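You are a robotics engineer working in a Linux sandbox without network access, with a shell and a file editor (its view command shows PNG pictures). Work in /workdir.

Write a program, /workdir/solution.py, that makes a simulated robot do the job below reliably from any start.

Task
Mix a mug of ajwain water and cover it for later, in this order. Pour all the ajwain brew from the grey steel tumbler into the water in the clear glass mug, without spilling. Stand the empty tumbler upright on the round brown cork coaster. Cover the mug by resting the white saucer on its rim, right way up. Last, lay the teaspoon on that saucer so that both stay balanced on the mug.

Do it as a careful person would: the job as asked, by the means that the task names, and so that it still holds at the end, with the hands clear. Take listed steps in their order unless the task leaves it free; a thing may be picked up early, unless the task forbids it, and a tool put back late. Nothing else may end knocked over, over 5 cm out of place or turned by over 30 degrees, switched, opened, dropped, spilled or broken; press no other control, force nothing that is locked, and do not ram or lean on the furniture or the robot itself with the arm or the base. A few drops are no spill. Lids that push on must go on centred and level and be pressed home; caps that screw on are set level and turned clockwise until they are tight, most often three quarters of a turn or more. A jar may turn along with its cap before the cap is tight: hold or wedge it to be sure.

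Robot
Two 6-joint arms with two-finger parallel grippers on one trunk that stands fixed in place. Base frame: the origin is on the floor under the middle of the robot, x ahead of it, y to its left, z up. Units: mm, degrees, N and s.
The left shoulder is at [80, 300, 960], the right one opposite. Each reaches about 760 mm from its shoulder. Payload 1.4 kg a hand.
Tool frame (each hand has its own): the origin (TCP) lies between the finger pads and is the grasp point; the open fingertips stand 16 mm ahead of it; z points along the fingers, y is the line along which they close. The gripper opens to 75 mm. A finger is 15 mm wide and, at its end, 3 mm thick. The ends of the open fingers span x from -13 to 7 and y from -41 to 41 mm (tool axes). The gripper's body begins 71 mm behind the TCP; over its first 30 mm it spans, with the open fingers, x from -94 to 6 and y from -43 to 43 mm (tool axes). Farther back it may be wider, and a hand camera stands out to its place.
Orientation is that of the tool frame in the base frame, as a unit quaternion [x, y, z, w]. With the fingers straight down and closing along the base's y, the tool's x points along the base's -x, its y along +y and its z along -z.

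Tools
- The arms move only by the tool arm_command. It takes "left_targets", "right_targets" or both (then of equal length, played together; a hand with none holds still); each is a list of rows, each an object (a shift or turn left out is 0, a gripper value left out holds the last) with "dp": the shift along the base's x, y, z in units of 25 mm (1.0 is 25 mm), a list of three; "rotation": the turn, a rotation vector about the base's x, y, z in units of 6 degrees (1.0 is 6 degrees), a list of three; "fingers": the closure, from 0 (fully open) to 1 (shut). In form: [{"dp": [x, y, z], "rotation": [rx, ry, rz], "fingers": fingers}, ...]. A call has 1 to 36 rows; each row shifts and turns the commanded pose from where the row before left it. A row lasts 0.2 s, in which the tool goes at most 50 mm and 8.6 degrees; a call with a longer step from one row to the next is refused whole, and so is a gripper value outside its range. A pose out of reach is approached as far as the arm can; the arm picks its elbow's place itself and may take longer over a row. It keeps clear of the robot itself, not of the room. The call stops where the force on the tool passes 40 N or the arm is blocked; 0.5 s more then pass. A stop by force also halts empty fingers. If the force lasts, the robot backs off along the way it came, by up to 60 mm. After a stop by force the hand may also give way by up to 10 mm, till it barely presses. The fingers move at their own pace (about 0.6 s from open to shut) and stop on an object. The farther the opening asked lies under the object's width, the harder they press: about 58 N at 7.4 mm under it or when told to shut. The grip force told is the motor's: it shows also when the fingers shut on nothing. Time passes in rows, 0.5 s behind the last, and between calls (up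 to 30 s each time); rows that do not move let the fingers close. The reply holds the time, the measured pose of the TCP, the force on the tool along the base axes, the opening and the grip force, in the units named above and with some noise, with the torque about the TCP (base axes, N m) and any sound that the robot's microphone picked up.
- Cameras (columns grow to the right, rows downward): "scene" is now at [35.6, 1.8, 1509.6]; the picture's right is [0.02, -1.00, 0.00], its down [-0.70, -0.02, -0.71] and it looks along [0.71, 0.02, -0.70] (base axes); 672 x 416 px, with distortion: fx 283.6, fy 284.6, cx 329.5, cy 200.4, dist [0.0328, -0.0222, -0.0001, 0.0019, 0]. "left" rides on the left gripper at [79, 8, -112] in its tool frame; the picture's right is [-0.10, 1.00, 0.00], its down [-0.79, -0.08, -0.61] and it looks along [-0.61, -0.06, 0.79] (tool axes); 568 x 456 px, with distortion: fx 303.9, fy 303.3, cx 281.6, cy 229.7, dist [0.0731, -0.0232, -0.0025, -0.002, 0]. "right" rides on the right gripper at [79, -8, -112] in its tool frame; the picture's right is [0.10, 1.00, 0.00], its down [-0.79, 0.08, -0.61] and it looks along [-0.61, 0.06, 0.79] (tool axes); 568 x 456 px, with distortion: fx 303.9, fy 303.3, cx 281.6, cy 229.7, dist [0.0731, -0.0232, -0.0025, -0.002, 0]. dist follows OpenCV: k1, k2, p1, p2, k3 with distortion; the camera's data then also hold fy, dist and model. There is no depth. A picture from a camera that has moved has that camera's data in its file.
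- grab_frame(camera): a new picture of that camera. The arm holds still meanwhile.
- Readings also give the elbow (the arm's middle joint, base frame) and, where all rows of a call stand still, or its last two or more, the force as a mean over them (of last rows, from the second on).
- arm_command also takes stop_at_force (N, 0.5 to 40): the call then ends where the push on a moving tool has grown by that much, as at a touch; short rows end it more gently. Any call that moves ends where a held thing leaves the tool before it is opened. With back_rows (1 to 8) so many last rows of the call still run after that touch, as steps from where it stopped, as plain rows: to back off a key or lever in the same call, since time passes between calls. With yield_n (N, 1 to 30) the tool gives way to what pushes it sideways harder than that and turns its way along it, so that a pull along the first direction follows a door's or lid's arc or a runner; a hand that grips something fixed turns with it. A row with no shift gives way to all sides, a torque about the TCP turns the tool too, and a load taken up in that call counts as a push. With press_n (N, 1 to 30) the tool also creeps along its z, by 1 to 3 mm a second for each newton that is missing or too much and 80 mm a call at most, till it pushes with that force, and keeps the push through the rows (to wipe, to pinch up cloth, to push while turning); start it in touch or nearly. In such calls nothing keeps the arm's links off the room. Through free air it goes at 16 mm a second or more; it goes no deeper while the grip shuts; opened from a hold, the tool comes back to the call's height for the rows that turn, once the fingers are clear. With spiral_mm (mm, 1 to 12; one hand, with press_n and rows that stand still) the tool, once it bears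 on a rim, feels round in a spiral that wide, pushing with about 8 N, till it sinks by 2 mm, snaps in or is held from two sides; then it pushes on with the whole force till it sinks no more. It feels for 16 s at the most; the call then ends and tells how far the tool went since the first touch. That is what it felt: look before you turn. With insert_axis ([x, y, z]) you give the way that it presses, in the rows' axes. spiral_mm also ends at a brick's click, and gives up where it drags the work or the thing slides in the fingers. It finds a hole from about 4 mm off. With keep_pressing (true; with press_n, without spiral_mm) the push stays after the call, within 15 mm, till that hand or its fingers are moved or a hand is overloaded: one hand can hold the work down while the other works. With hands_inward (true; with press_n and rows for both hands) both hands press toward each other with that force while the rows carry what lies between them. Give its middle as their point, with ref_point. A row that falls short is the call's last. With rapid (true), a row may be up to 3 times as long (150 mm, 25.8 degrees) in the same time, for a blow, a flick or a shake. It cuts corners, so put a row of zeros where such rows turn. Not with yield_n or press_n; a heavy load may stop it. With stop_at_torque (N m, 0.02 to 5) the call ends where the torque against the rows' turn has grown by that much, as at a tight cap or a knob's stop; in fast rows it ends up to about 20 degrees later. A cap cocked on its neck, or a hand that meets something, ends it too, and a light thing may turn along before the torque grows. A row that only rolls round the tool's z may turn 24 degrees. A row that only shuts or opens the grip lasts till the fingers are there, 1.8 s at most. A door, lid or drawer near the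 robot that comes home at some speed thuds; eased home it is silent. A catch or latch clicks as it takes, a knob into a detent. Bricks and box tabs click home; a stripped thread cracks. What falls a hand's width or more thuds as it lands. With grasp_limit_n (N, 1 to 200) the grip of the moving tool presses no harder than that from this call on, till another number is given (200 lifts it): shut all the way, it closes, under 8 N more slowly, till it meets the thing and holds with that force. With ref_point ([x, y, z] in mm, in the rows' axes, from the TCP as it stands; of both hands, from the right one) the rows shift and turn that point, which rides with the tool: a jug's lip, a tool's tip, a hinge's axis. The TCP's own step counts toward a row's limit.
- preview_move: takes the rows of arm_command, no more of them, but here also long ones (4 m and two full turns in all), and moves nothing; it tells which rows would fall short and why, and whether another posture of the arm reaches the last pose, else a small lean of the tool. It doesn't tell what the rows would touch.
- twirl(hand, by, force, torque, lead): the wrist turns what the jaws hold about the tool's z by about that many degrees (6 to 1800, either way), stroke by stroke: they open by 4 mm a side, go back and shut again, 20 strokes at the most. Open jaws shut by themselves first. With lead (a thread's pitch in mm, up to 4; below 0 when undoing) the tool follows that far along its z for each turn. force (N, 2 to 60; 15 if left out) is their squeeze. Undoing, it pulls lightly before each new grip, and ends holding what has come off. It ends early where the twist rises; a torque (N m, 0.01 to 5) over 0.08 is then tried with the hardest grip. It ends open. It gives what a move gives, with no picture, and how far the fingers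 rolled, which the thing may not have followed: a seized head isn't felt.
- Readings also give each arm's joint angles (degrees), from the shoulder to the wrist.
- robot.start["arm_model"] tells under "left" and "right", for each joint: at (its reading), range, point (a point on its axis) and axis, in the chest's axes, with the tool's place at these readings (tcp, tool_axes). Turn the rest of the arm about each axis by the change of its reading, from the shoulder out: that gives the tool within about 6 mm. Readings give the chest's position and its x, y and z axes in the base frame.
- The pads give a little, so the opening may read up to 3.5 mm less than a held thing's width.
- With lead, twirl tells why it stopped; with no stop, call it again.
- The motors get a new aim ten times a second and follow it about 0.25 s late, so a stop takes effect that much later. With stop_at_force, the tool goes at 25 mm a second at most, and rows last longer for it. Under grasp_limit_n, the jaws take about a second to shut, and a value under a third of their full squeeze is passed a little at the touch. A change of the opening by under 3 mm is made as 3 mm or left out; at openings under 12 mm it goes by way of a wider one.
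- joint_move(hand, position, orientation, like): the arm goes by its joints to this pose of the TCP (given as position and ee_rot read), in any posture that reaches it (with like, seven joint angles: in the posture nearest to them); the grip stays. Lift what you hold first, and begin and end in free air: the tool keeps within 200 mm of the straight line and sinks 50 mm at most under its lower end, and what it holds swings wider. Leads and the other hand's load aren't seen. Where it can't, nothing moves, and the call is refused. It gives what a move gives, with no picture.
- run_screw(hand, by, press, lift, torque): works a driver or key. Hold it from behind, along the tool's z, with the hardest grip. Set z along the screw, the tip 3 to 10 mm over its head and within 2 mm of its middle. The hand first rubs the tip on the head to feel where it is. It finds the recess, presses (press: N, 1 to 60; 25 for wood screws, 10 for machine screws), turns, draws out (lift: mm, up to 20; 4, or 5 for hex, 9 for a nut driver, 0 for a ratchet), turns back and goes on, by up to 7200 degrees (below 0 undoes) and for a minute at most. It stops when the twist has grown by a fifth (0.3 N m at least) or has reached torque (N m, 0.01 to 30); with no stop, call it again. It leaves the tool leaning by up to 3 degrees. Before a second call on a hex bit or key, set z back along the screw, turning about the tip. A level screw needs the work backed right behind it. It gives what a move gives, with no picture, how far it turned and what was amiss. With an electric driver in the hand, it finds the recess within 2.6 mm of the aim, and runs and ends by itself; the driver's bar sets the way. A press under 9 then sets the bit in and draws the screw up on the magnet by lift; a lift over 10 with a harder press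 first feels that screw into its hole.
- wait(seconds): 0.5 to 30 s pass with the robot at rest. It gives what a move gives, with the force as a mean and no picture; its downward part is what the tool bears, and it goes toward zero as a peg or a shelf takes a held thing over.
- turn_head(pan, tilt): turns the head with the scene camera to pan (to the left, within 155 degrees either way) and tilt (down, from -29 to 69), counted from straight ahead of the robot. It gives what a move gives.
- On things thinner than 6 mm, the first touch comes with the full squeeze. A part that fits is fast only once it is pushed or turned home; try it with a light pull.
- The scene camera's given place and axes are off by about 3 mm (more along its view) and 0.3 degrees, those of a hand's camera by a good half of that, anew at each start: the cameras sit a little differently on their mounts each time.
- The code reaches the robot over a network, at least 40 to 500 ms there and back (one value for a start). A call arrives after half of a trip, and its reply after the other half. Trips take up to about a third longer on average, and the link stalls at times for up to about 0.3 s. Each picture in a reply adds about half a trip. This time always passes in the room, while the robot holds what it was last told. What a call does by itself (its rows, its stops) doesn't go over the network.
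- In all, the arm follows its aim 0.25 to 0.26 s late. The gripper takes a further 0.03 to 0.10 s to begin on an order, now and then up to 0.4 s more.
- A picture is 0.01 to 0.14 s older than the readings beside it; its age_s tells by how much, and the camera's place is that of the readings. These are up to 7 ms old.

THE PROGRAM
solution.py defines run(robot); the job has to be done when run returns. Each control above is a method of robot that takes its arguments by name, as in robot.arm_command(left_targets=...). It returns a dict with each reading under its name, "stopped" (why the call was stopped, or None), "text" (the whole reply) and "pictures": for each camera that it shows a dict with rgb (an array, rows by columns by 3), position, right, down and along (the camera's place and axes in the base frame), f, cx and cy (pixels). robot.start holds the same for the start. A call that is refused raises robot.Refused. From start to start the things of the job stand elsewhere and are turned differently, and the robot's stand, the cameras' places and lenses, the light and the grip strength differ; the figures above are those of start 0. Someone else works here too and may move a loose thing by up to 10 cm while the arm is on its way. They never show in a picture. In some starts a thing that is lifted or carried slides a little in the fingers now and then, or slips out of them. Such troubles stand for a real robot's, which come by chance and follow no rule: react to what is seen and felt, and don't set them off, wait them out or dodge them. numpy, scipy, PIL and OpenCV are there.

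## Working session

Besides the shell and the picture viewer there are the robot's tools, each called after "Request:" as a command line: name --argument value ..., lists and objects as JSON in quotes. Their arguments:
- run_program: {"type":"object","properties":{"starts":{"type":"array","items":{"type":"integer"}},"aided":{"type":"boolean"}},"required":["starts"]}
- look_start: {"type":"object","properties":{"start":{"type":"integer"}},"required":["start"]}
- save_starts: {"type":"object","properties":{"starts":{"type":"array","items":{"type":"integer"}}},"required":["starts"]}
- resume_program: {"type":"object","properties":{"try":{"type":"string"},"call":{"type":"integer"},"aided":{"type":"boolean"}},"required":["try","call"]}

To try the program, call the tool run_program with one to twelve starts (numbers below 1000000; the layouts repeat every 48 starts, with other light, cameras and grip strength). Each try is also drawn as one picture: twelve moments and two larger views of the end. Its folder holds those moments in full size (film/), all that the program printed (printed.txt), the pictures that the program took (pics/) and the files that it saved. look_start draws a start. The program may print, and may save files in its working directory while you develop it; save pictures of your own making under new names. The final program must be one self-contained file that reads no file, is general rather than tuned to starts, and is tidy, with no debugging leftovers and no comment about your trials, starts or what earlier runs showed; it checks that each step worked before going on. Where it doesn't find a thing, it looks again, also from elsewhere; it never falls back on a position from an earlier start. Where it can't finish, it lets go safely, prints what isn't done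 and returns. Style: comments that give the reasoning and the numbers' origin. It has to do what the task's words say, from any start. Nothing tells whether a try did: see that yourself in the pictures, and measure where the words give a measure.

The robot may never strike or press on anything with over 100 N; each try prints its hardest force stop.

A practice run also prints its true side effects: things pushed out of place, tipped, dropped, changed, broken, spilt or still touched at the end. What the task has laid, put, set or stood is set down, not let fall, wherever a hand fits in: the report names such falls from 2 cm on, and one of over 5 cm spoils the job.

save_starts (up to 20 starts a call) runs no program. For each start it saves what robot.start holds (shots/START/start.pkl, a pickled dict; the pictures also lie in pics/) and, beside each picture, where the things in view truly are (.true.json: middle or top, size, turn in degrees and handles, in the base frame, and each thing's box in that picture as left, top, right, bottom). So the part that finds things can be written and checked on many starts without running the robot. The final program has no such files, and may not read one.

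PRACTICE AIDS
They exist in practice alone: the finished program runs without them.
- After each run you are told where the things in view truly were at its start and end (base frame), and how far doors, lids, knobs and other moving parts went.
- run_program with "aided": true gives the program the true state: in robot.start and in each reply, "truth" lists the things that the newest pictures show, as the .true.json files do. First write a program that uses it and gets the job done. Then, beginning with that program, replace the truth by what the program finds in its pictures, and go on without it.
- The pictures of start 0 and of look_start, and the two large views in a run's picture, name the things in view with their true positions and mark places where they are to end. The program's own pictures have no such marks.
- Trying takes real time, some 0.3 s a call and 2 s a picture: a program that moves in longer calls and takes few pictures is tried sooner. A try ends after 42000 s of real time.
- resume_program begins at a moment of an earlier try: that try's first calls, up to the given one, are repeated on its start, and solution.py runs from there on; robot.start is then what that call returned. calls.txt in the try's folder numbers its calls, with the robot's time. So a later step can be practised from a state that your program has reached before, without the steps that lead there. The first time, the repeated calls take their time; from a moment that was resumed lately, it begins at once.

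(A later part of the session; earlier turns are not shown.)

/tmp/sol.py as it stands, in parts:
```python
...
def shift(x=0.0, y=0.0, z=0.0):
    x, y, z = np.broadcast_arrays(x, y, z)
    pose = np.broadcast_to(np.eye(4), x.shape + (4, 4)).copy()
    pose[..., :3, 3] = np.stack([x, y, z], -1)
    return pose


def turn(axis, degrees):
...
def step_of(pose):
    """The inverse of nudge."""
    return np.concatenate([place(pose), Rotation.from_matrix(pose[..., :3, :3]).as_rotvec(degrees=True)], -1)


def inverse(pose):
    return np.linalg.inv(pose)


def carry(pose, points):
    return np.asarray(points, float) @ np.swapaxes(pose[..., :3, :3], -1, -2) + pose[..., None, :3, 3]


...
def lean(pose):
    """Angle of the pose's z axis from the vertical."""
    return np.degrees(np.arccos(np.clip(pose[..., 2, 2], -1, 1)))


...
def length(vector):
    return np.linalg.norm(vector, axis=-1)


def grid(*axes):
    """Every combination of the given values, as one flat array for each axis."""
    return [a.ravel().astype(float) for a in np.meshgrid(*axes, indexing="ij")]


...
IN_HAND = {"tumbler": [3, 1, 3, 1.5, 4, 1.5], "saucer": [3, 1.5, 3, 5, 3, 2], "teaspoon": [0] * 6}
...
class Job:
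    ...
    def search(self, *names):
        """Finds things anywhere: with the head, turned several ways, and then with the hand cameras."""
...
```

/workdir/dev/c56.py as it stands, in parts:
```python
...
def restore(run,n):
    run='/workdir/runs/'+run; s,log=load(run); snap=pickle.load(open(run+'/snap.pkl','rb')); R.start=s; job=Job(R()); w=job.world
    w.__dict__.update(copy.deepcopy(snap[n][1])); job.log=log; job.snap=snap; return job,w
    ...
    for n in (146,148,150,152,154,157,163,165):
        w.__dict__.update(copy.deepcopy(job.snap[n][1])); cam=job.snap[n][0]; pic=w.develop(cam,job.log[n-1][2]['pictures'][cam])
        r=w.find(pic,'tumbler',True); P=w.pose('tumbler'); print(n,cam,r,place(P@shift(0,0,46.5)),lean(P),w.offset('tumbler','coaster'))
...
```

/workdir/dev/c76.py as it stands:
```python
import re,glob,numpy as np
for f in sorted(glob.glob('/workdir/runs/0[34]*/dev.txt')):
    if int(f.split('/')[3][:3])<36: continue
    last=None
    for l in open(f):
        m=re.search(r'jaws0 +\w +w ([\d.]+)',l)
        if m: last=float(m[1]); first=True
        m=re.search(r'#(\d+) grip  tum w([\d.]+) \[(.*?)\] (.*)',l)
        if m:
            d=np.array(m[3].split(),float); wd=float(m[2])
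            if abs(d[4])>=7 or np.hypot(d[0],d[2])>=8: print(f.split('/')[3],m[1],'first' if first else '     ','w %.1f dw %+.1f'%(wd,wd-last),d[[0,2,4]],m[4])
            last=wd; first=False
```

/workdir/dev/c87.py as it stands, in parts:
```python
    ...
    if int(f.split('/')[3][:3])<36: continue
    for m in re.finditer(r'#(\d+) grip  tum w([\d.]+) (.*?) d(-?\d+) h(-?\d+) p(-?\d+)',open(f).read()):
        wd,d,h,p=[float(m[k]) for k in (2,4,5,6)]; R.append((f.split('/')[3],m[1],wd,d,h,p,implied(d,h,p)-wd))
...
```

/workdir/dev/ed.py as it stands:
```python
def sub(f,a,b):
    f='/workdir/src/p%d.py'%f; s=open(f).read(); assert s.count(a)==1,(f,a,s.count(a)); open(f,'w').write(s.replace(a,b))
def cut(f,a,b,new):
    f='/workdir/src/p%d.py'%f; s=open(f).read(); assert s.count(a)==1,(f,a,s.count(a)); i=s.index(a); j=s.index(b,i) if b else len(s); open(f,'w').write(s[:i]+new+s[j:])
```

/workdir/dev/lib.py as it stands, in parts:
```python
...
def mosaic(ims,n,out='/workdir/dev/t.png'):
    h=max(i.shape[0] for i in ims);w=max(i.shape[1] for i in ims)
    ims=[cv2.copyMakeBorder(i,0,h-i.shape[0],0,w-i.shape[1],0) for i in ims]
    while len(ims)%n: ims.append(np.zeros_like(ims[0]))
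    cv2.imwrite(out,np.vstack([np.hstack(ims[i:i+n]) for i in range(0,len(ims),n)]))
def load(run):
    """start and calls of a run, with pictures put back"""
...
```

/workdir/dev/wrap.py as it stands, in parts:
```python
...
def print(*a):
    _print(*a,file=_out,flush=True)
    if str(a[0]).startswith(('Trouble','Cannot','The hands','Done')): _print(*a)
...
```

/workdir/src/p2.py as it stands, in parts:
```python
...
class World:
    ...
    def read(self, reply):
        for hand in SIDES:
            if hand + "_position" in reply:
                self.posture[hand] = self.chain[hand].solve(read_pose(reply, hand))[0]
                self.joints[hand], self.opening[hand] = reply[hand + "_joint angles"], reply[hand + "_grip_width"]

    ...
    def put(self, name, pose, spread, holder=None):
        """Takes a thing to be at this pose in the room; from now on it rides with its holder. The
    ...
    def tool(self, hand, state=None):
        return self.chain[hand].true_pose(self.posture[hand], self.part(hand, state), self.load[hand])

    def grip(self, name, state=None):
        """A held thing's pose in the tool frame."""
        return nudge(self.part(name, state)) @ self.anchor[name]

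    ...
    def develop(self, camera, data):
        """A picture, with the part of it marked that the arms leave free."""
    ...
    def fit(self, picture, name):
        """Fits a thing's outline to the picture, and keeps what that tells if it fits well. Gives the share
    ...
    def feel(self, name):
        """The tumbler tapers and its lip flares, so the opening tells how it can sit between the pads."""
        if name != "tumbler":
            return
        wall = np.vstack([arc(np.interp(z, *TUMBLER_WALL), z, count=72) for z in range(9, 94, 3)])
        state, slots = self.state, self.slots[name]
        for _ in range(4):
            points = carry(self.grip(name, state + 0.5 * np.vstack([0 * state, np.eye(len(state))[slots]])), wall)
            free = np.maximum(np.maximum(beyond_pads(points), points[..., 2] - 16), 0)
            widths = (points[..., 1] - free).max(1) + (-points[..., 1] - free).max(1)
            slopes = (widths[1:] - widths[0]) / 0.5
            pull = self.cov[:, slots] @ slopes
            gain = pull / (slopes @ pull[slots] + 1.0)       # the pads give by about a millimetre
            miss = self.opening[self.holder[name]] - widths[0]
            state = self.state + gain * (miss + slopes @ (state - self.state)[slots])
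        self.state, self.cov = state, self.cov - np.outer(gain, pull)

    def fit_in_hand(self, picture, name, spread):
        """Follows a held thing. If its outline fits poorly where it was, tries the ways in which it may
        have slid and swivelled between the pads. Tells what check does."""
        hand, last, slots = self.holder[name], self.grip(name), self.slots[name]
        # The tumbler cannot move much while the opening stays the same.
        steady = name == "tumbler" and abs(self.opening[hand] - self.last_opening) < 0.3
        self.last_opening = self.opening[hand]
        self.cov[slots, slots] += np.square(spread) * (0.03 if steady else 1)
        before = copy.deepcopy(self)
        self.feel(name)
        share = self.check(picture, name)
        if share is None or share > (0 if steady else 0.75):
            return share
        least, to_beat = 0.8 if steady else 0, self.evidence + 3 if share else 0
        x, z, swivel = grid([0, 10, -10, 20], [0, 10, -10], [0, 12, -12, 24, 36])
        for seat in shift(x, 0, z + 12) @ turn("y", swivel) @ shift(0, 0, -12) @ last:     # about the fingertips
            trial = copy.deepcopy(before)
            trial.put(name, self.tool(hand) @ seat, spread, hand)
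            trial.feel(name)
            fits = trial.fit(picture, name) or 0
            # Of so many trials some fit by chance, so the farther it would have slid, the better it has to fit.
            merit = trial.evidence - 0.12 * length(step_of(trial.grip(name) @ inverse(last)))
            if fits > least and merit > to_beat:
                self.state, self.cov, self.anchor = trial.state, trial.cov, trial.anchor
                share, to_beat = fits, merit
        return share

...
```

```bash
cd /workdir/dev; python - <<'E'
from ed import *
sub(2,"gain = pull / (slopes @ pull[slots] + 1.0)       # the pads give by about a millimetre","gain = pull / (slopes @ pull[slots] + 1.5 ** 2)      # the pads' give leaves about so much in doubt")
E
grep -E "start|was|LOST" /tmp/a.txt | grep -oE "[0-9]+_start[0-9]+|#[0-9]* [^|]*(LOST|was)[^|]*\||#[0-9]+ LOST[^|]*" | tr '\n' ' '; export OMP_NUM_THREADS=1; python c86.py 049_start283 43 62 65  & python c86.py 049_start286 48 50 61 ; wait;  python c86.py 048_start273 67 112; python - <<'E'
from lib import *
ims=[]
for k in ('283_43','283_62','283_65','286_48','286_50','286_61','273_67','273_112'):
    im=cv2.imread('/tmp/ih_%s.png'%k); cv2.putText(im,k,(5,18),0,.55,(0,255,255),1); ims.append(im)
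mosaic(ims,4)
E
grep "grip  tum" ../runs/049_start28[36]/dev.txt | cut -c25-110
```

```text
048_start263 #142 92* d13 h33 p20 (was d18 h34 p13) | #145 LOST* d13 h34 p19 (was d18 h34 p13) | 048_start266 048_start267 048_start268 048_start269 048_start270 #54 82* d25 h36 p16 (was d11 h31 p28) | 048_start271 #120 78* d3 h26 p22 (was d10 h26 p21) | 048_start272 048_start273 #67 75* d-4 h41 p7 (was d-1 h37 p15) | #70 LOST* d-4 h41 p7 (was d-1 h37 p15) | #112 82 d8 h32 p19 (was d11 h28 p29) | 048_start303 049_start274 #67 LOST* d10 h33 p29 | 049_start275 049_start276 049_start277 #58 81* d13 h27 p29 (was d8 h31 p27) | 049_start278 #56 LOST* d12 h29 p29 | 049_start279 049_start286 
   #48 94 d11 h34 p28 | #50 68 d11 h34 p28 | #57 68 d12 h35 p28 | #59 71 d13 h36 p28 | #61 82 d12 h36 p28 | #63 81 d12 h36 p29 | #69 66 d12 h36 p28 | #73 80 d12 h36 p28 |
049_start283 
   #41 94 d9 h30 p28 | #43 79 d9 h29 p28 | #50 LOST* d8 h30 p28 | #52 65 d8 h30 p28 | #54 79 d7 h31 p28 | #56 87* d2 h32 p27 | #62 72* d4 h32 p24 (was d11 h29 p29) | #65 85 d3 h32 p24 (was d11 h29 p28) |
048_start273 
   #45 81 d5 h40 p26 | #47 75 d6 h40 p26 | #55 80 d3 h41 p23 | #57 76 d2 h42 p22 | #59 77 d2 h42 p20 | #61 76 d2 h41 p20 | #67 72* d-4 h41 p7 (was d-1 h37 p15) | #70 84* d3 h38 p15 |
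   #110 79 d6 h31 p25 | #112 84 d8 h32 p19 (was d11 h28 p29) |
.txt:     #41 grip  tum w64.9 [-3.  0. -2. -0.  1.  0.] d8 h30 p27 lean 1
.txt:     #43 grip  tum w64.9 [ 0. -0.  0.  0.  0. -0.] d8 h30 p26 lean 0
.txt:     #50 grip  tum w64.9 [-0. -0.  1.  0.  1.  0.] d5 h31 p26 lean 45
.txt:     #52 grip  tum w64.8 [ 0. -0. -0.  0.  1. -0.] d5 h31 p25 lean 60
.txt:     #54 grip  tum w64.8 LOST d5 h31 p25 lean 83
.txt:     #56 grip  tum w64.8 [-0. -0.  1.  0. -1. -0.] d4 h32 p26 lean 106
.txt:     #62 grip  tum w62.0 [ 2.  1. -7. -0. -2.  0.] d11 h29 p29 lean 3
.txt:     #65 grip  tum w62.0 [-1.  1. -0. -0.  1.  0.] d11 h29 p28 lean 1
.txt:     #48 grip  tum w70.4 [ 5. -0. -6. -0. -1.  1.] d15 h33 p29 lean 1
.txt:     #50 grip  tum w70.4 [-0.  0.  0.  0. -0. -0.] d15 h33 p30 lean 0
.txt:     #57 grip  tum w70.4 [ 0.  0. -0. -0.  0.  0.] d16 h35 p29 lean 45
.txt:     #59 grip  tum w70.4 [ 0. -0. -0.  0.  0. -0.] d16 h35 p29 lean 60
.txt:     #61 grip  tum w70.4 [ 0. -0. -0. -0. -0.  0.] d16 h35 p29 lean 83
.txt:     #63 grip  tum w70.4 [ 0. -0. -0.  0. -0. -0.] d16 h35 p29 lean 106
.txt:     #69 grip  tum w70.4 [ 1. -0.  1.  0. -0. -0.] d16 h36 p29 lean 1
.txt:     #73 grip  tum w70.4 [-1. -1.  1.  0.  1.  0.] d15 h35 p28 lean 3
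```

View /workdir/dev/t.png

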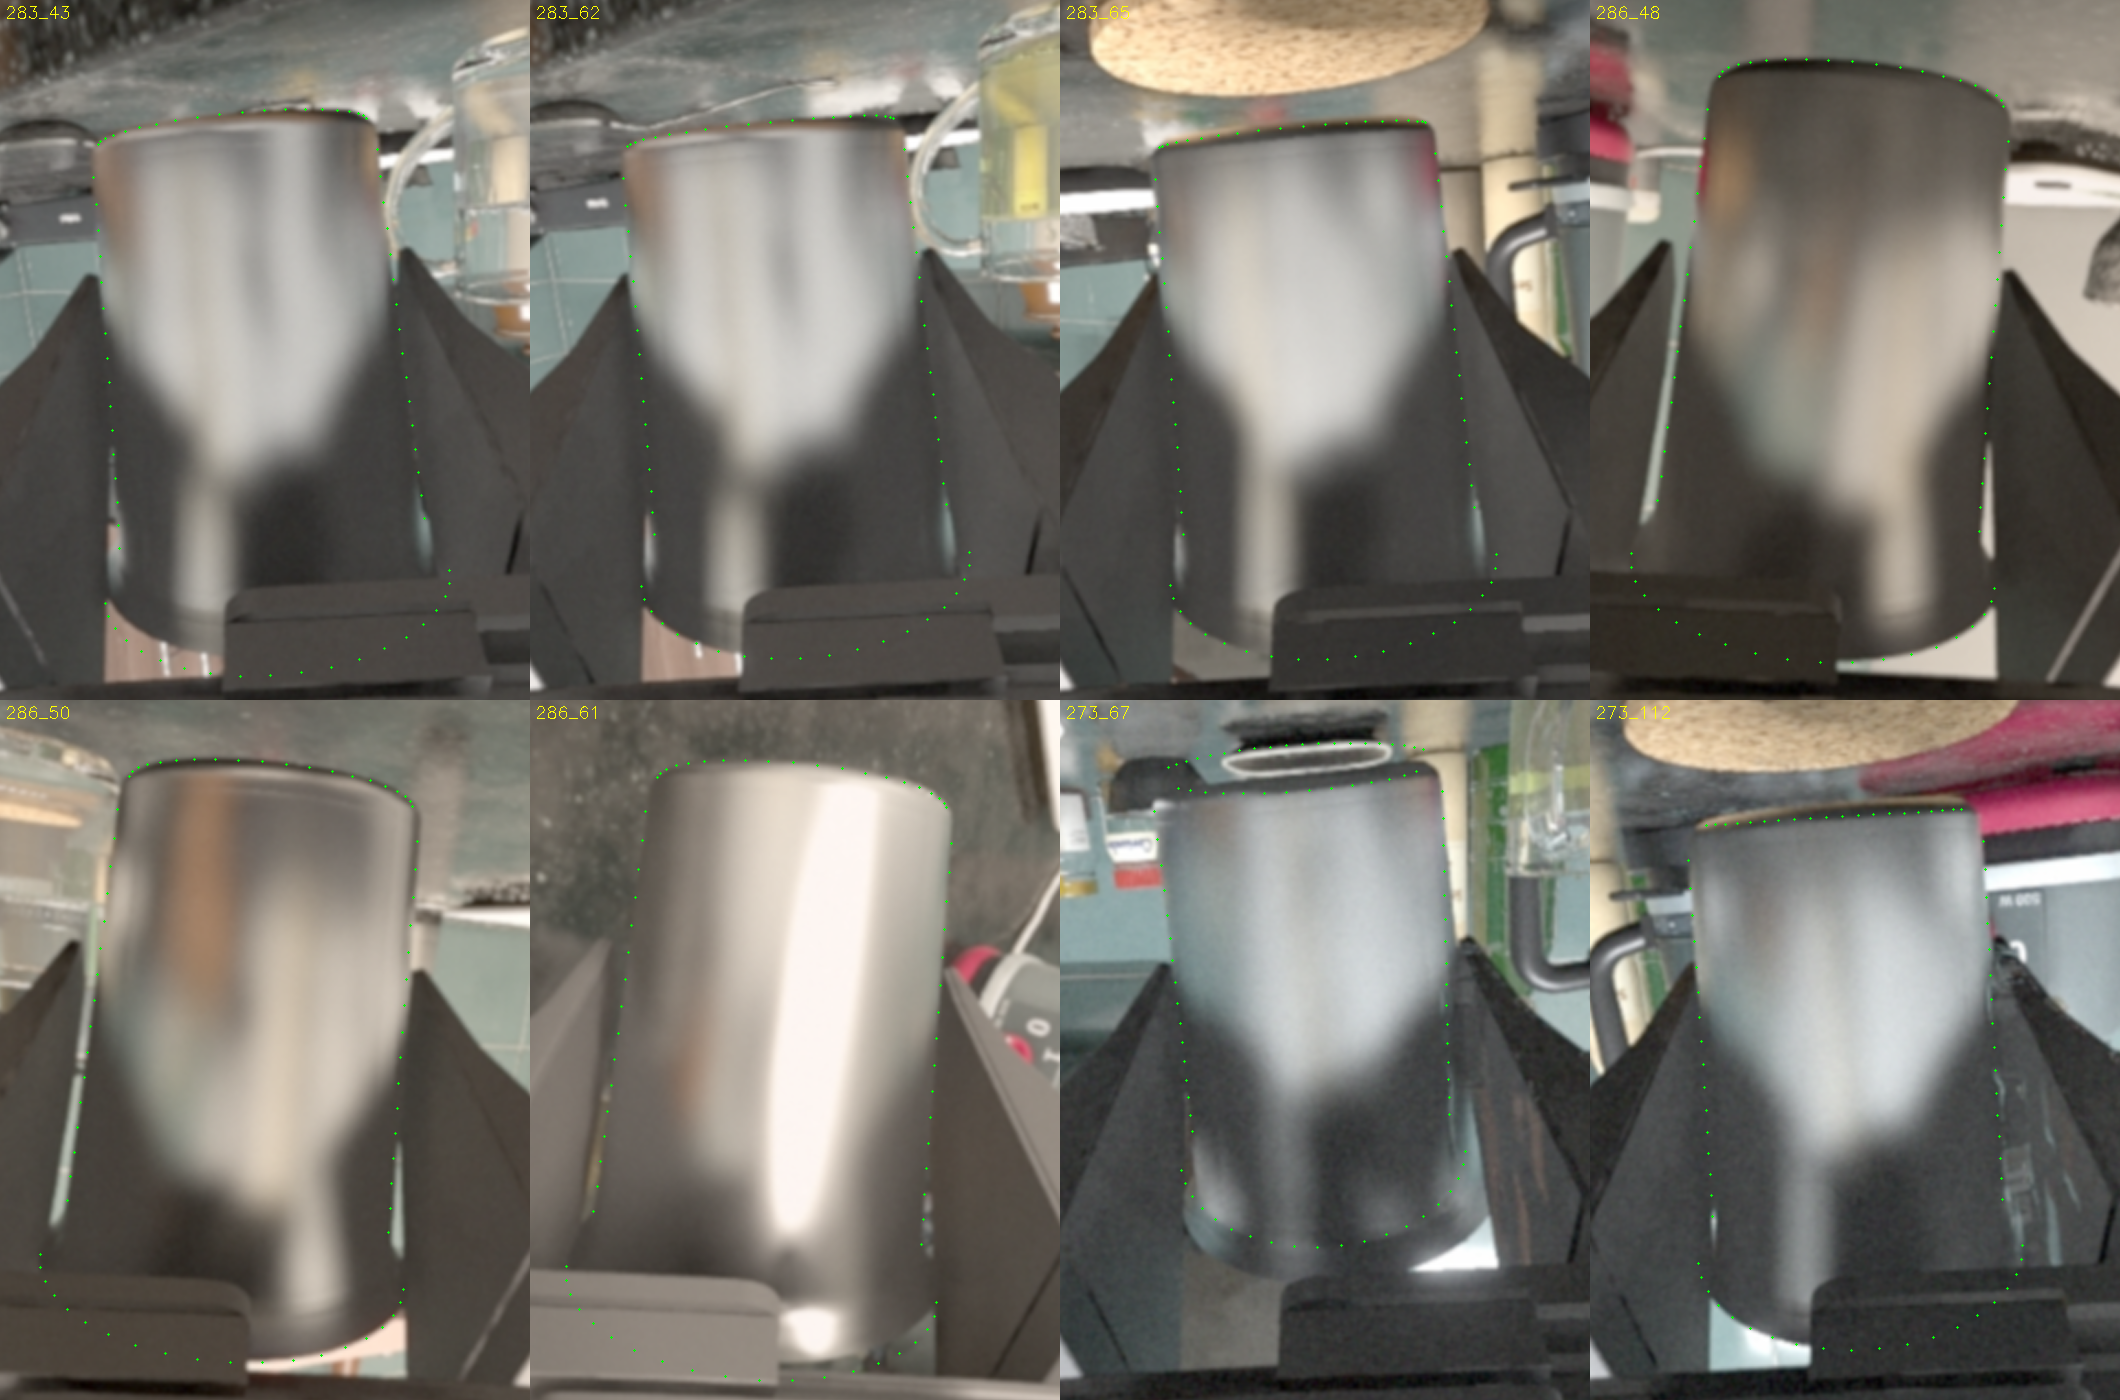

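```bash
cd /workdir/dev; cat > c88.py <<'E'
"""null distribution: the best merit among trials that end far from the true seat"""
from c56 import *
import sys,re
def seat(w):
    g=inverse(w.grip('tumbler')); tip=carry(g,[[0,0,16]])[0]; d=g[:2,2]/length(g[:2,2]); return np.array([tip[:2]@d,tip[2],lean(g)-90])
out=[]
for run in sorted(sum([glob.glob('/workdir/runs/'+a+'*') for a in sys.argv[2:]],[])):
    ns=[int(m[1]) for m in re.finditer(r'#(\d+) grip  tum',open(run+'/dev.txt').read())]
    if not ns: continue
    job,w=restore(os.path.basename(run),ns[0])
    for n in (ns[:8:2]+ns[-1:] if run[-3:] not in('287','295') else [89] if run[-3:]=='287' else [43]):
        cam,sn=job.snap[n]; w.__dict__.update(copy.deepcopy(sn)); pic=w.develop(cam,job.log[n-1][2]['pictures'][cam]); name='tumbler'; last=w.grip(name); s0=seat(w); res=[]
        x, z, swivel = grid([0, 10, -10, 20], [0, 10, -10], [0, 12, -12, 24, 36])
        for S in shift(x, 0, z + 12) @ turn("y", swivel) @ shift(0, 0, -12) @ last:
            t=copy.deepcopy(w); t.put(name,w.tool(cam)@S,IN_HAND[name],cam); t.feel(name); r=t.fit(pic,name)
            if r: res.append([r,t.evidence,length(step_of(t.grip(name)@inverse(last))),*(seat(t)-s0)])
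        out.append((run[-3:],n,np.array(res).reshape(-1,6)))
pickle.dump(out,open(sys.argv[1],'wb'))
E
export OMP_NUM_THREADS=1; time (python c88.py /tmp/n1.pkl 048 049_start27 & python c88.py /tmp/n2.pkl 049_start28 050 051; wait); cat > c89.py <<'E'
import pickle,numpy as np
np.set_printoptions(precision=1,suppress=True,linewidth=200)
D=pickle.load(open('/tmp/n1.pkl','rb'))+pickle.load(open('/tmp/n2.pkl','rb'))
T=[];F=[]
for run,n,r in D:
    m=r[:,1]-.12*r[:,2]; far=(abs(r[:,5])>9)|(np.hypot(r[:,3],r[:,4])>10)
    t=m[~far].max() if (~far).any() else -9; f=m[far].max() if far.any() else -9
    T.append(t);F.append(f)
    if f>min(t,9): print(run,n,'true %.1f far %.1f'%(t,f),r[far][m[far].argmax()])
print(len(T),np.percentile(T,[2,5,10,25,50,75]),np.percentile(F,[50,75,90,95,98]))
E
python c89.py
```

```text
263 46 true 19.3 far 9.1 [ 0.8 10.5 11.4 10.2 -3.5  3.3]
263 73 true 20.2 far 19.7 [ 1.  21.  10.6  9.5 -4.2  1.6]
263 99 true 21.3 far 9.9 [ 0.8 11.5 13.6 12.2  1.  -7.4]
263 145 true 11.2 far 9.4 [ 0.8 11.5 17.4 -9.1 -5.5 15.6]
266 50 true 17.0 far 13.3 [  0.8  15.5  18.2  -6.8   3.1 -16. ]
267 50 true 10.5 far 9.8 [  0.7  12.   18.2  -7.2   5.1 -15.8]
268 51 true 20.9 far 11.1 [ 0.8 12.5 11.5 10.  -4.4 -3.6]
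268 60 true 16.3 far 10.9 [ 0.8 12.5 13.5 10.3  5.4 -9.3]
268 72 true 19.9 far 9.9 [ 0.8 11.5 13.  12.9 -1.7 -1.4]
268 76 true 17.7 far 11.3 [  0.8  13.5  18.3   9.9  11.5 -14.1]
269 48 true 17.3 far 14.7 [ 1.  16.  10.7  9.8 -4.   0.5]
269 57 true 12.4 far 9.7 [ 0.8 11.5 15.4 -0.2 15.7 -3.7]
271 45 true 20.7 far 11.2 [ 0.7 12.5 10.5 -2.2 -4.9 10. ]
271 54 true 16.9 far 9.2 [ 0.8 10.5 10.7  8.7 -5.5  2.9]
271 66 true 18.4 far 10.3 [  0.8  12.5  18.6  10.9   6.9 -15.8]
272 69 true 18.3 far 9.8 [  0.8  11.5  14.4  10.5   1.2 -10.7]
272 93 true 23.4 far 9.4 [ 0.7 11.  13.3 11.2  3.  -8.4]
272 115 true 21.0 far 12.3 [  0.8  14.   14.    8.7   3.2 -11.7]
272 166 true 16.1 far 9.7 [ 0.9 11.  11.1  9.7 -4.4  1.7]
273 67 true 12.1 far 14.5 [  0.8  16.   12.7   0.8   1.9 -12.6]
273 112 true 12.7 far 10.7 [  0.8  12.   10.9   2.9   1.9 -10.6]
303 48 true 16.8 far 9.3 [  0.7  11.   14.2 -13.6  -1.7  -1.7]
303 73 true 16.0 far 10.0 [  0.8  15.   41.3  11.8  29.5 -34.6]
274 52 true 18.5 far 17.2 [ 0.9 18.5 10.6  8.8 -5.1  2.9]
274 73 true 23.2 far 10.0 [  0.8  12.5  20.6  16.5   6.4 -13.6]
275 45 true 23.6 far 12.7 [  0.8  14.5  15.3  12.4   0.8 -10. ]
277 49 true 14.3 far 10.3 [  0.8  12.   13.8   7.7  -0.1 -11.4]
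277 62 true 11.9 far 9.6 [  0.7  11.5  15.8  -8.5   2.5 -12.4]
278 52 true 12.6 far 10.5 [ 0.7 12.  12.6 -5.9  6.3 -9.6]
278 64 true 20.8 far 9.6 [  0.8  11.5  16.1  10.3   7.  -12.6]
278 67 true 19.7 far 11.0 [  0.8  13.   16.9   9.7  10.  -12.9]
281 44 true 17.4 far 10.7 [  0.7  12.5  14.9  -6.1   5.8 -12.6]
281 68 true 16.4 far 10.0 [ 0.8 11.5 12.3 12.1 -1.5 -2.4]
282 63 true 22.9 far 9.6 [ 0.8 11.  11.6  6.2  5.4 -9.7]
283 41 true 18.1 far 11.6 [  0.8  13.5  16.2   9.6   1.5 -13.7]
284 69 true 16.4 far 9.1 [ 0.8 10.5 11.4 10.8 -0.8 -4.6]
285 73 true 17.2 far 11.7 [  0.8  14.   19.   15.3   5.  -12.4]
286 48 true 21.1 far 19.7 [ 1.  21.  10.9 10.5  0.3  1.5]
279 60 true 20.6 far 11.7 [ 0.8 13.  11.   5.  -0.8 -9.4]
287 89 true -9.0 far 18.5 [  0.9  22.   28.9  14.   14.5 -25. ]
289 64 true 15.4 far 10.9 [ 0.8 12.5 13.6  8.8 -6.2  8.1]
290 59 true 13.3 far 10.2 [ 0.7 11.5 10.7  4.3  2.5 -9.9]
291 63 true 14.4 far 10.1 [ 0.7 11.5 11.6 -9.5  3.5 -4.9]
293 45 true 18.5 far 9.9 [  0.8  12.   17.6  12.5   3.2 -13.5]
294 50 true 18.6 far 11.3 [  0.7  14.   22.8  15.2   2.2 -17.9]
294 63 true 13.0 far 9.3 [ 0.8 10.5 10.3 10.2 -1.  -1. ]
295 43 true -9.0 far 11.4 [  0.8  15.   30.3  14.3  17.1 -25.6]
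297 74 true 16.4 far 10.3 [ 0.7 11.5 10.   3.1  4.6 -9.6]
167 [ 9.4 10.9 11.9 14.2 16.2 18.9] [ 7.2  9.4 11.  12.1 16.4]
real	4m46.008s
user	9m5.354s
sys	0m4.027s
```

```bash
cd /workdir/dev; python - <<'E'
from ed import *
sub(2,'''        if share is None or share > (0 if steady else 0.75):
            return share
        least, to_beat = 0.8 if steady else 0, self.evidence + 3 if share else 0
''','''        if share is None or share > (0 if steady else 0.8):
            return share
        to_beat = 13 if steady else self.evidence + 3 if share else 5    # true fits have about 16, false ones up to 12
''')
sub(2,"            if fits > least and merit > to_beat:","            if fits and merit > to_beat:")
E
cat > c90.py <<'E'
from c56 import *
import sys,re
for run in sorted(sum([glob.glob('/workdir/runs/'+a+'*') for a in sys.argv[1:]],[])):
    old={int(m[1]):m[2] for m in re.finditer(r'#(\d+) grip  sau \S+ (.*?) +lean',open(run+'/dev.txt').read())}
    if not old: continue
    job,w=restore(os.path.basename(run),min(old)); line=''
    for n in old:
        cam,sn=job.snap[n]; w.__dict__.update(copy.deepcopy(sn)); pic=w.develop(cam,job.log[n-1][2]['pictures'][cam]); b=w.grip('saucer')
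        t=time.time(); r=w.fit_in_hand(pic,'saucer',IN_HAND['saucer']); t=time.time()-t; d=step_of(w.grip('saucer')@inverse(b))
        same=old[n]!='LOST' and abs(d-np.array(old[n][1:-1].split(),float)).max()<2
        line+=' #%d %s%s e%.0f %s|'%(n,r and '%.0f'%(100*r),'*' if t>.5 else '',w.evidence,'' if same else '%s was %s'%(d.round(),old[n]))
    print(run[-3:],line,flush=True)
E
export OMP_NUM_THREADS=1; python c84.py 048 049_start27 > /tmp/a.txt & (python c84.py 049_start28 050 051 > /tmp/b.txt; python c90.py 048 049 051); wait; cat /tmp/a.txt /tmp/b.txt | grep -E "start|was|LOST" | grep -oE "_start[0-9]+|#[0-9]* [^|]*(LOST|was)[^|]*\||#[0-9]+ LOST[^|]*" | tr '\n' ' ' | cut -c1-1800
```

```text
263  #203 100 e22 | #205 100 e21 |
266  #91 100 e24 | #93 98 e22 |
267  #90 100 e20 | #92 98 e19 |
268  #135 100 e20 | #137 100 e20 |
269  #99 100 e22 | #118 100 e23 | #120 100 e22 |
270  #115 100 e22 | #117 100 e22 |
271  #158 100 e24 | #160 100 e25 |
272  #216 100 e22 | #218 100 e22 |
273  #139 100 e22 | #141 100 e22 |
303  #97 100 e24 | #99 100 e24 |
274  #132 100 e20 | #134 100 e22 |
275  #116 100 e22 | #118 100 e22 |
276  #92 90 e16 | #94 98 e20 |
277  #102 100 e20 | #104 95 e18 |
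278  #94 100 e20 | #96 93 e18 |
279  #113 100 e24 | #115 100 e24 |
281  #93 100 e20 | #95 100 e20 |
282  #120 100 e21 | #122 98 e20 |
283  #93 100 e21 | #95 100 e21 |
284  #99 100 e21 | #101 100 e21 |
285  #100 100 e24 | #102 98 e22 |
286  #99 100 e22 | #101 100 e22 |
288  #125 100 e24 | #127 98 e22 |
289  #102 100 e22 | #104 100 e22 |
290  #95 100 e22 | #97 100 e22 |
291  #92 100 e24 | #94 96 e22 |
292  #107 100 e22 | #109 100 e22 |
293  #94 100 e24 | #96 100 e24 |
294  #100 100 e20 | #102 100 e20 |
296  #130 100 e22 | #132 100 e22 |
297  #108 100 e24 | #110 100 e24 |
298  #102 100 e22 | #104 100 e22 |
_start263 #142 88* d12 h32 p20 (was d18 h34 p13) | #145 88* d25 h34 p15 (was d18 h34 p13) | _start266 _start267 _start268 _start269 #61 83* d9 h29 p29 (was d14 h31 p28) | #63 74 d9 h30 p28 (was d14 h28 p30) | _start270 _start271 _start272 _start273 #67 72* d-4 h41 p7 (was d-1 h37 p15) | #70 76* d-8 h38 p15 (was d-1 h37 p15) | #112 84 d8 h32 p19 (was d11 h28 p29) | _start303 #69 86* d2 h30 p29 (was d9 h29 p30) | #73 76 d3 h30 p28 (was d9 h28 p29) | _start274 _start275 #80 84* d13 h30 p27 (was d8 h33 p25) | _start276 _start277 #58 LOST* d9 h31 p27 | _start278 _start279 _start281 _start282 _start283 #50 LOST* d8 h30 p28 | #62 72* d4 h32 p24 (was d11 h29 p29) | #65 85 d3 h32 p24 (was d11 h29 p28) | _start284 _start285 _start286 _start279 _start287 _start288 _start289 _start290 _start291 _start292 #65 LOST* d7 h32 p27 | _start293 _start294 _start295 #43 81* d21 h50 p2 (was d31 h38 p25) | #45 91 d21 h49 p2 (was d31 h38 p25) | #59 78* d12 h70 p-25 (was d31 h38 p25) | #66 72 d12 h70 p-24 (was d31 h38 p25) | #68 73 d12 h70 p-24 (was d31 h38 p25) | #70 78 d12 h70 p-23 (was d30 h38 p25) | #72 82 d11 h69 p-23 (was d31 h38 p25) | #78 76 d11 h69 p-23 (was d31 h38 p25) | #89 79 d11 h69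 p-23 (was d32 h38 p25) | #96 75 d12 h70 p-24 (was d32 h38 p25) | #98 74 d12 h71 p-24 (was d32 h38 p25) | #100 72 d12 h70 p-24 (was d32 h38 p25) | #102 85 d12 h70 p-23 (was d32 h38 p25) | #108 81 d12 h70 p-23 (was d32 h38 p25) | #111 87 d11 h70 p-23 (was d32 h38 p25) | #125 76 d11 h70 p-26 (was d32 h38 p25) | #149 78 d12 h70 p-26 (was d32 h38 p25) | #165 79 d12 h71 p-28 (was d32 h38 p25) | _start296 _start297 _start298 
```

```bash
cd /workdir/dev; export OMP_NUM_THREADS=1; grep -E "#1(3[5-9]|4[0-9]) " ../runs/048_start263/dev.txt | cut -c1-130; python c86.py 048_start263 142 145 $(grep -oE "#[0-9]+ grip  tum" ../runs/048_start263/dev.txt | tail -4 | head -2 | grep -oE "[0-9]+") & python c86.py 048_start303 67 69 73;  wait; python c86.py 049_start275 80 ; python - <<'E'
from lib import *
ims=[]
for f in sorted(glob.glob('/tmp/ih_263*')+glob.glob('/tmp/ih_303*')+glob.glob('/tmp/ih_275*')):
    im=cv2.imread(f); cv2.putText(im,f[8:],(5,18),0,.55,(0,255,255),1); ims.append(im)
mosaic(ims,4)
E
```

```text
     #136 grip  tum w65.3 [ 0. -0.  0.  0. -0. -0.] d8 h29 p28 lean 106
     #142 grip  tum w64.9 [ 3.  1. -8. -1. 15.  1.] d18 h34 p13 lean 16
     #145 grip  tum w64.8 [ 0. -0. -0.  0. -0.  0.] d18 h34 p13 lean 10
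     #146 scene sau+ coa+ mug+ tea+
     #147 left  coa+ tum-
 351 #148 line    l err [ 0.5  0.  -1.3 -0.  -0.2  0.1] w 64.8 | est [ 615.5  180.4 1002. ] 10 | 
 355 #149 line    l err [ 1.4 -0.8  3.5 -0.1 -0.6 -0. ] w 64.6 | est [668.1 168.4 985. ] 8 | 
 355 #149 settle  l err [ 1.4 -0.8  3.5 -0.1 -0.6 -0. ] w 64.6 | est [668.1 168.4 985. ] 8 | 
048_start303 
   #48 92 d7 h29 p29 | #50 83 d6 h29 p29 | #57 82 d6 h29 p28 | #59 78 d6 h29 p27 | #61 81 d7 h29 p27 | #63 68 d6 h30 p25 | #69 86* d2 h30 p29 (was d9 h29 p30) | #73 76 d3 h30 p28 (was d9 h28 p29) |
048_start263 
   #46 88 d10 h32 p28 | #48 94 d11 h31 p29 |
   #73 79 d13 h30 p29 | #75 89 d14 h29 p29 |
   #99 94 d12 h29 p30 | #101 96 d12 h29 p30 |
   #121 81 d7 h29 p29 | #123 79 d7 h29 p30 | #130 87 d7 h28 p30 | #132 69 d8 h29 p30 | #134 80 d8 h28 p29 | #136 85 d8 h29 p29 | #142 88* d12 h32 p20 (was d18 h34 p13) | #145 88* d25 h34 p15 (was d18 h34 p13) |
049_start275 
   #45 94 d11 h29 p30 | #47 90 d11 h29 p29 |
   #66 88 d10 h31 p28 | #68 69 d10 h31 p28 | #76 81 d10 h31 p28 | #78 71 d10 h31 p28 | #80 84* d13 h30 p27 (was d8 h33 p25) | #82 74 d12 h31 p28 | #88 70 d12 h32 p27 | #91 80 d12 h32 p27 |
```

View /workdir/dev/t.png

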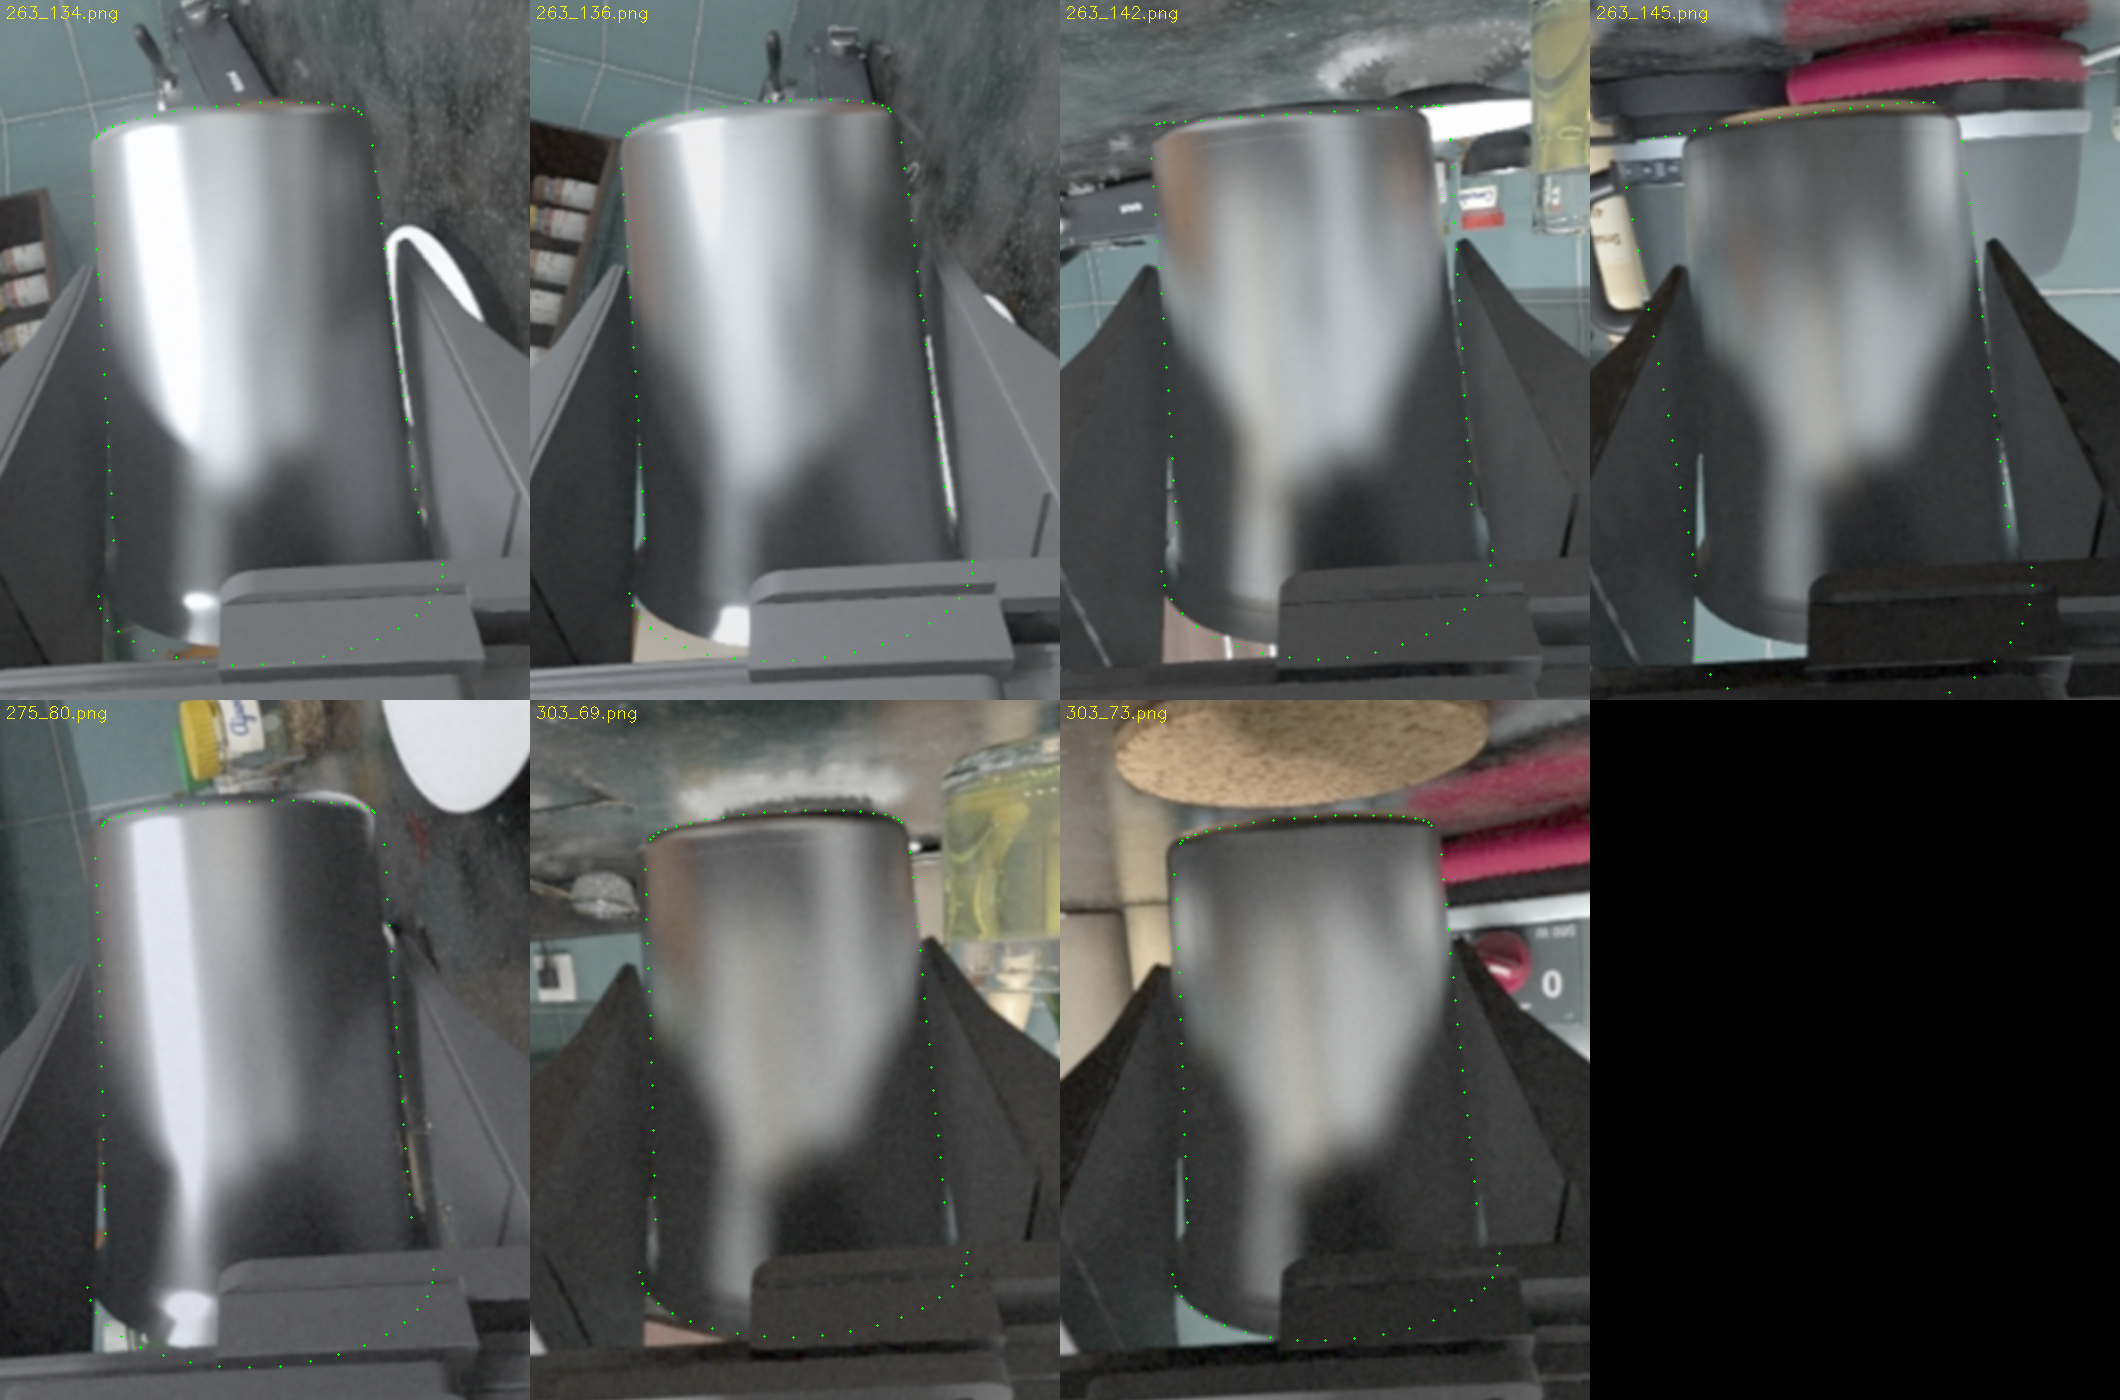

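```bash
cd /workdir/dev; sed -i 's/0\[34\]\*/0[345]*/' c76.py; python c76.py; python - <<'E'
import re,glob,numpy as np,collections
c=collections.Counter()
for f in sorted(glob.glob('/workdir/runs/0[345]*/dev.txt')):
    if int(f.split('/')[3][:3])<36: continue
    for l in open(f):
        m=re.search(r'jaws0 +\w +w ([\d.]+)',l)
        if m: last=float(m[1])
        m=re.search(r'#(\d+) grip  tum w([\d.]+)',l)
        if m: c[round(float(m[2])-last,1)]+=1; last=float(m[2])
print(sorted(c.items()))
E
```

```text
036_start119 50 first w 65.1 dw -2.1 [11. -7. 20.] d17 h48 p8 lean 19
036_start124 49       w 70.4 dw +0.9 [11. -7.  7.] d22 h39 p22 lean 6
036_start22 58       w 68.1 dw +0.2 [10.  1. 15.] d10 h55 p10 lean 15
036_start5 47       w 63.9 dw +1.8 [19. 15. 10.] d-1 h53 p15 lean 9
037_start5 51 first w 70.8 dw +0.0 [ 5. -9. -1.] d17 h33 p29 lean 2
038_start202 45 first w 69.9 dw +0.0 [ 7. -5.  0.] d15 h36 p28 lean 1
039_start216 74 first w 62.9 dw +0.0 [-7. -8. -2.] d10 h32 p27 lean 1
039_start216 76       w 62.9 dw +0.0 [  3. -13.  15.] d25 h37 p12 lean 16
039_start216 181 first w 65.8 dw +0.0 [-5.  7. -4.] d-4 h49 p26 lean 4
040_start223 42 first w 64.8 dw -1.3 [12. -8. 24.] d17 h51 p4 lean 25
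040_start232 46 first w 69.8 dw +0.0 [ 5. -7. -1.] d15 h33 p29 lean 2
040_start233 44       w 64.0 dw -2.6 [ 14. -14.   2.] d27 h35 p26 lean 2
040_start233 51       w 63.6 dw -0.4 [ 3.  8. 19.] d21 h44 p7 lean 54
042_start22 60       w 62.1 dw -0.8 [  6. -11.   5.] d18 h40 p17 lean 4
042_start22 64       w 61.6 dw -0.5 [-8. 13. -1.] d4 h37 p19 lean 2
042_start224 44 first w 65.0 dw -1.7 [15. -7. 25.] d17 h54 p3 lean 25
042_start24 81 first w 60.8 dw +1.8 [-11.  -7.   6.] d9 h41 p16 lean 6
042_start24 92       w 59.9 dw -0.9 [ -7.   1. -14.] d-1 h35 p29 lean 45
042_start40 91       w 66.2 dw +0.3 [  5. -12.  32.] d13 h67 p-12 lean 26
043_start264 48       w 71.2 dw +1.5 [17.  0.  4.] d18 h49 p25 lean 3
043_start280 94 first w 64.2 dw +0.7 [ 8.  2. 16.] d4 h64 p6 lean 15
044_start264 74       w 64.8 dw +1.9 [17.  1. 14.] d14 h61 p-5 lean 14
044_start310 50       w 62.9 dw +0.0 [-2.  4.  8.] d12 h35 p10 lean 8
045_start243 46       w 65.0 dw +1.2 [ 17. -13.  30.] d20 h53 p-0 lean 30
045_start360 68       w 63.3 dw +0.0 [  2.  -6. -14.] d21 h32 p26 lean 14
046_start253 48 first w 69.5 dw +0.0 [ 4. -7. -2.] d14 h32 p30 lean 2
048_start263 142       w 64.9 dw -0.4 [ 3. -8. 15.] d18 h34 p13 lean 16
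048_start269 50       w 66.7 dw +0.0 [ 2. -8. -1.] d16 h27 p31 lean 1
048_start273 67       w 61.4 dw -1.1 [-7.  5.  7.] d-1 h37 p15 lean 8
051_start287 89 first w 64.1 dw -3.1 [ 9. -8. 25.] d18 h48 p3 lean 25
051_start295 43 first w 64.5 dw -1.7 [ 14. -19.   3.] d31 h38 p25 lean 3
[(-5.3, 1), (-4.1, 1), (-3.6, 1), (-3.4, 1), (-3.1, 4), (-2.9, 1), (-2.8, 1), (-2.6, 4), (-2.2, 1), (-2.1, 1), (-1.8, 1), (-1.7, 4), (-1.5, 1), (-1.4, 1), (-1.3, 1), (-1.2, 2), (-1.1, 3), (-1.0, 1), (-0.9, 2), (-0.8, 2), (-0.7, 2), (-0.6, 1), (-0.5, 3), (-0.4, 21), (-0.3, 45), (-0.2, 76), (-0.1, 52), (0.0, 980), (0.2, 2), (0.3, 1), (0.7, 1), (0.9, 1), (1.2, 1), (1.5, 1), (1.8, 2), (1.9, 1)]
```

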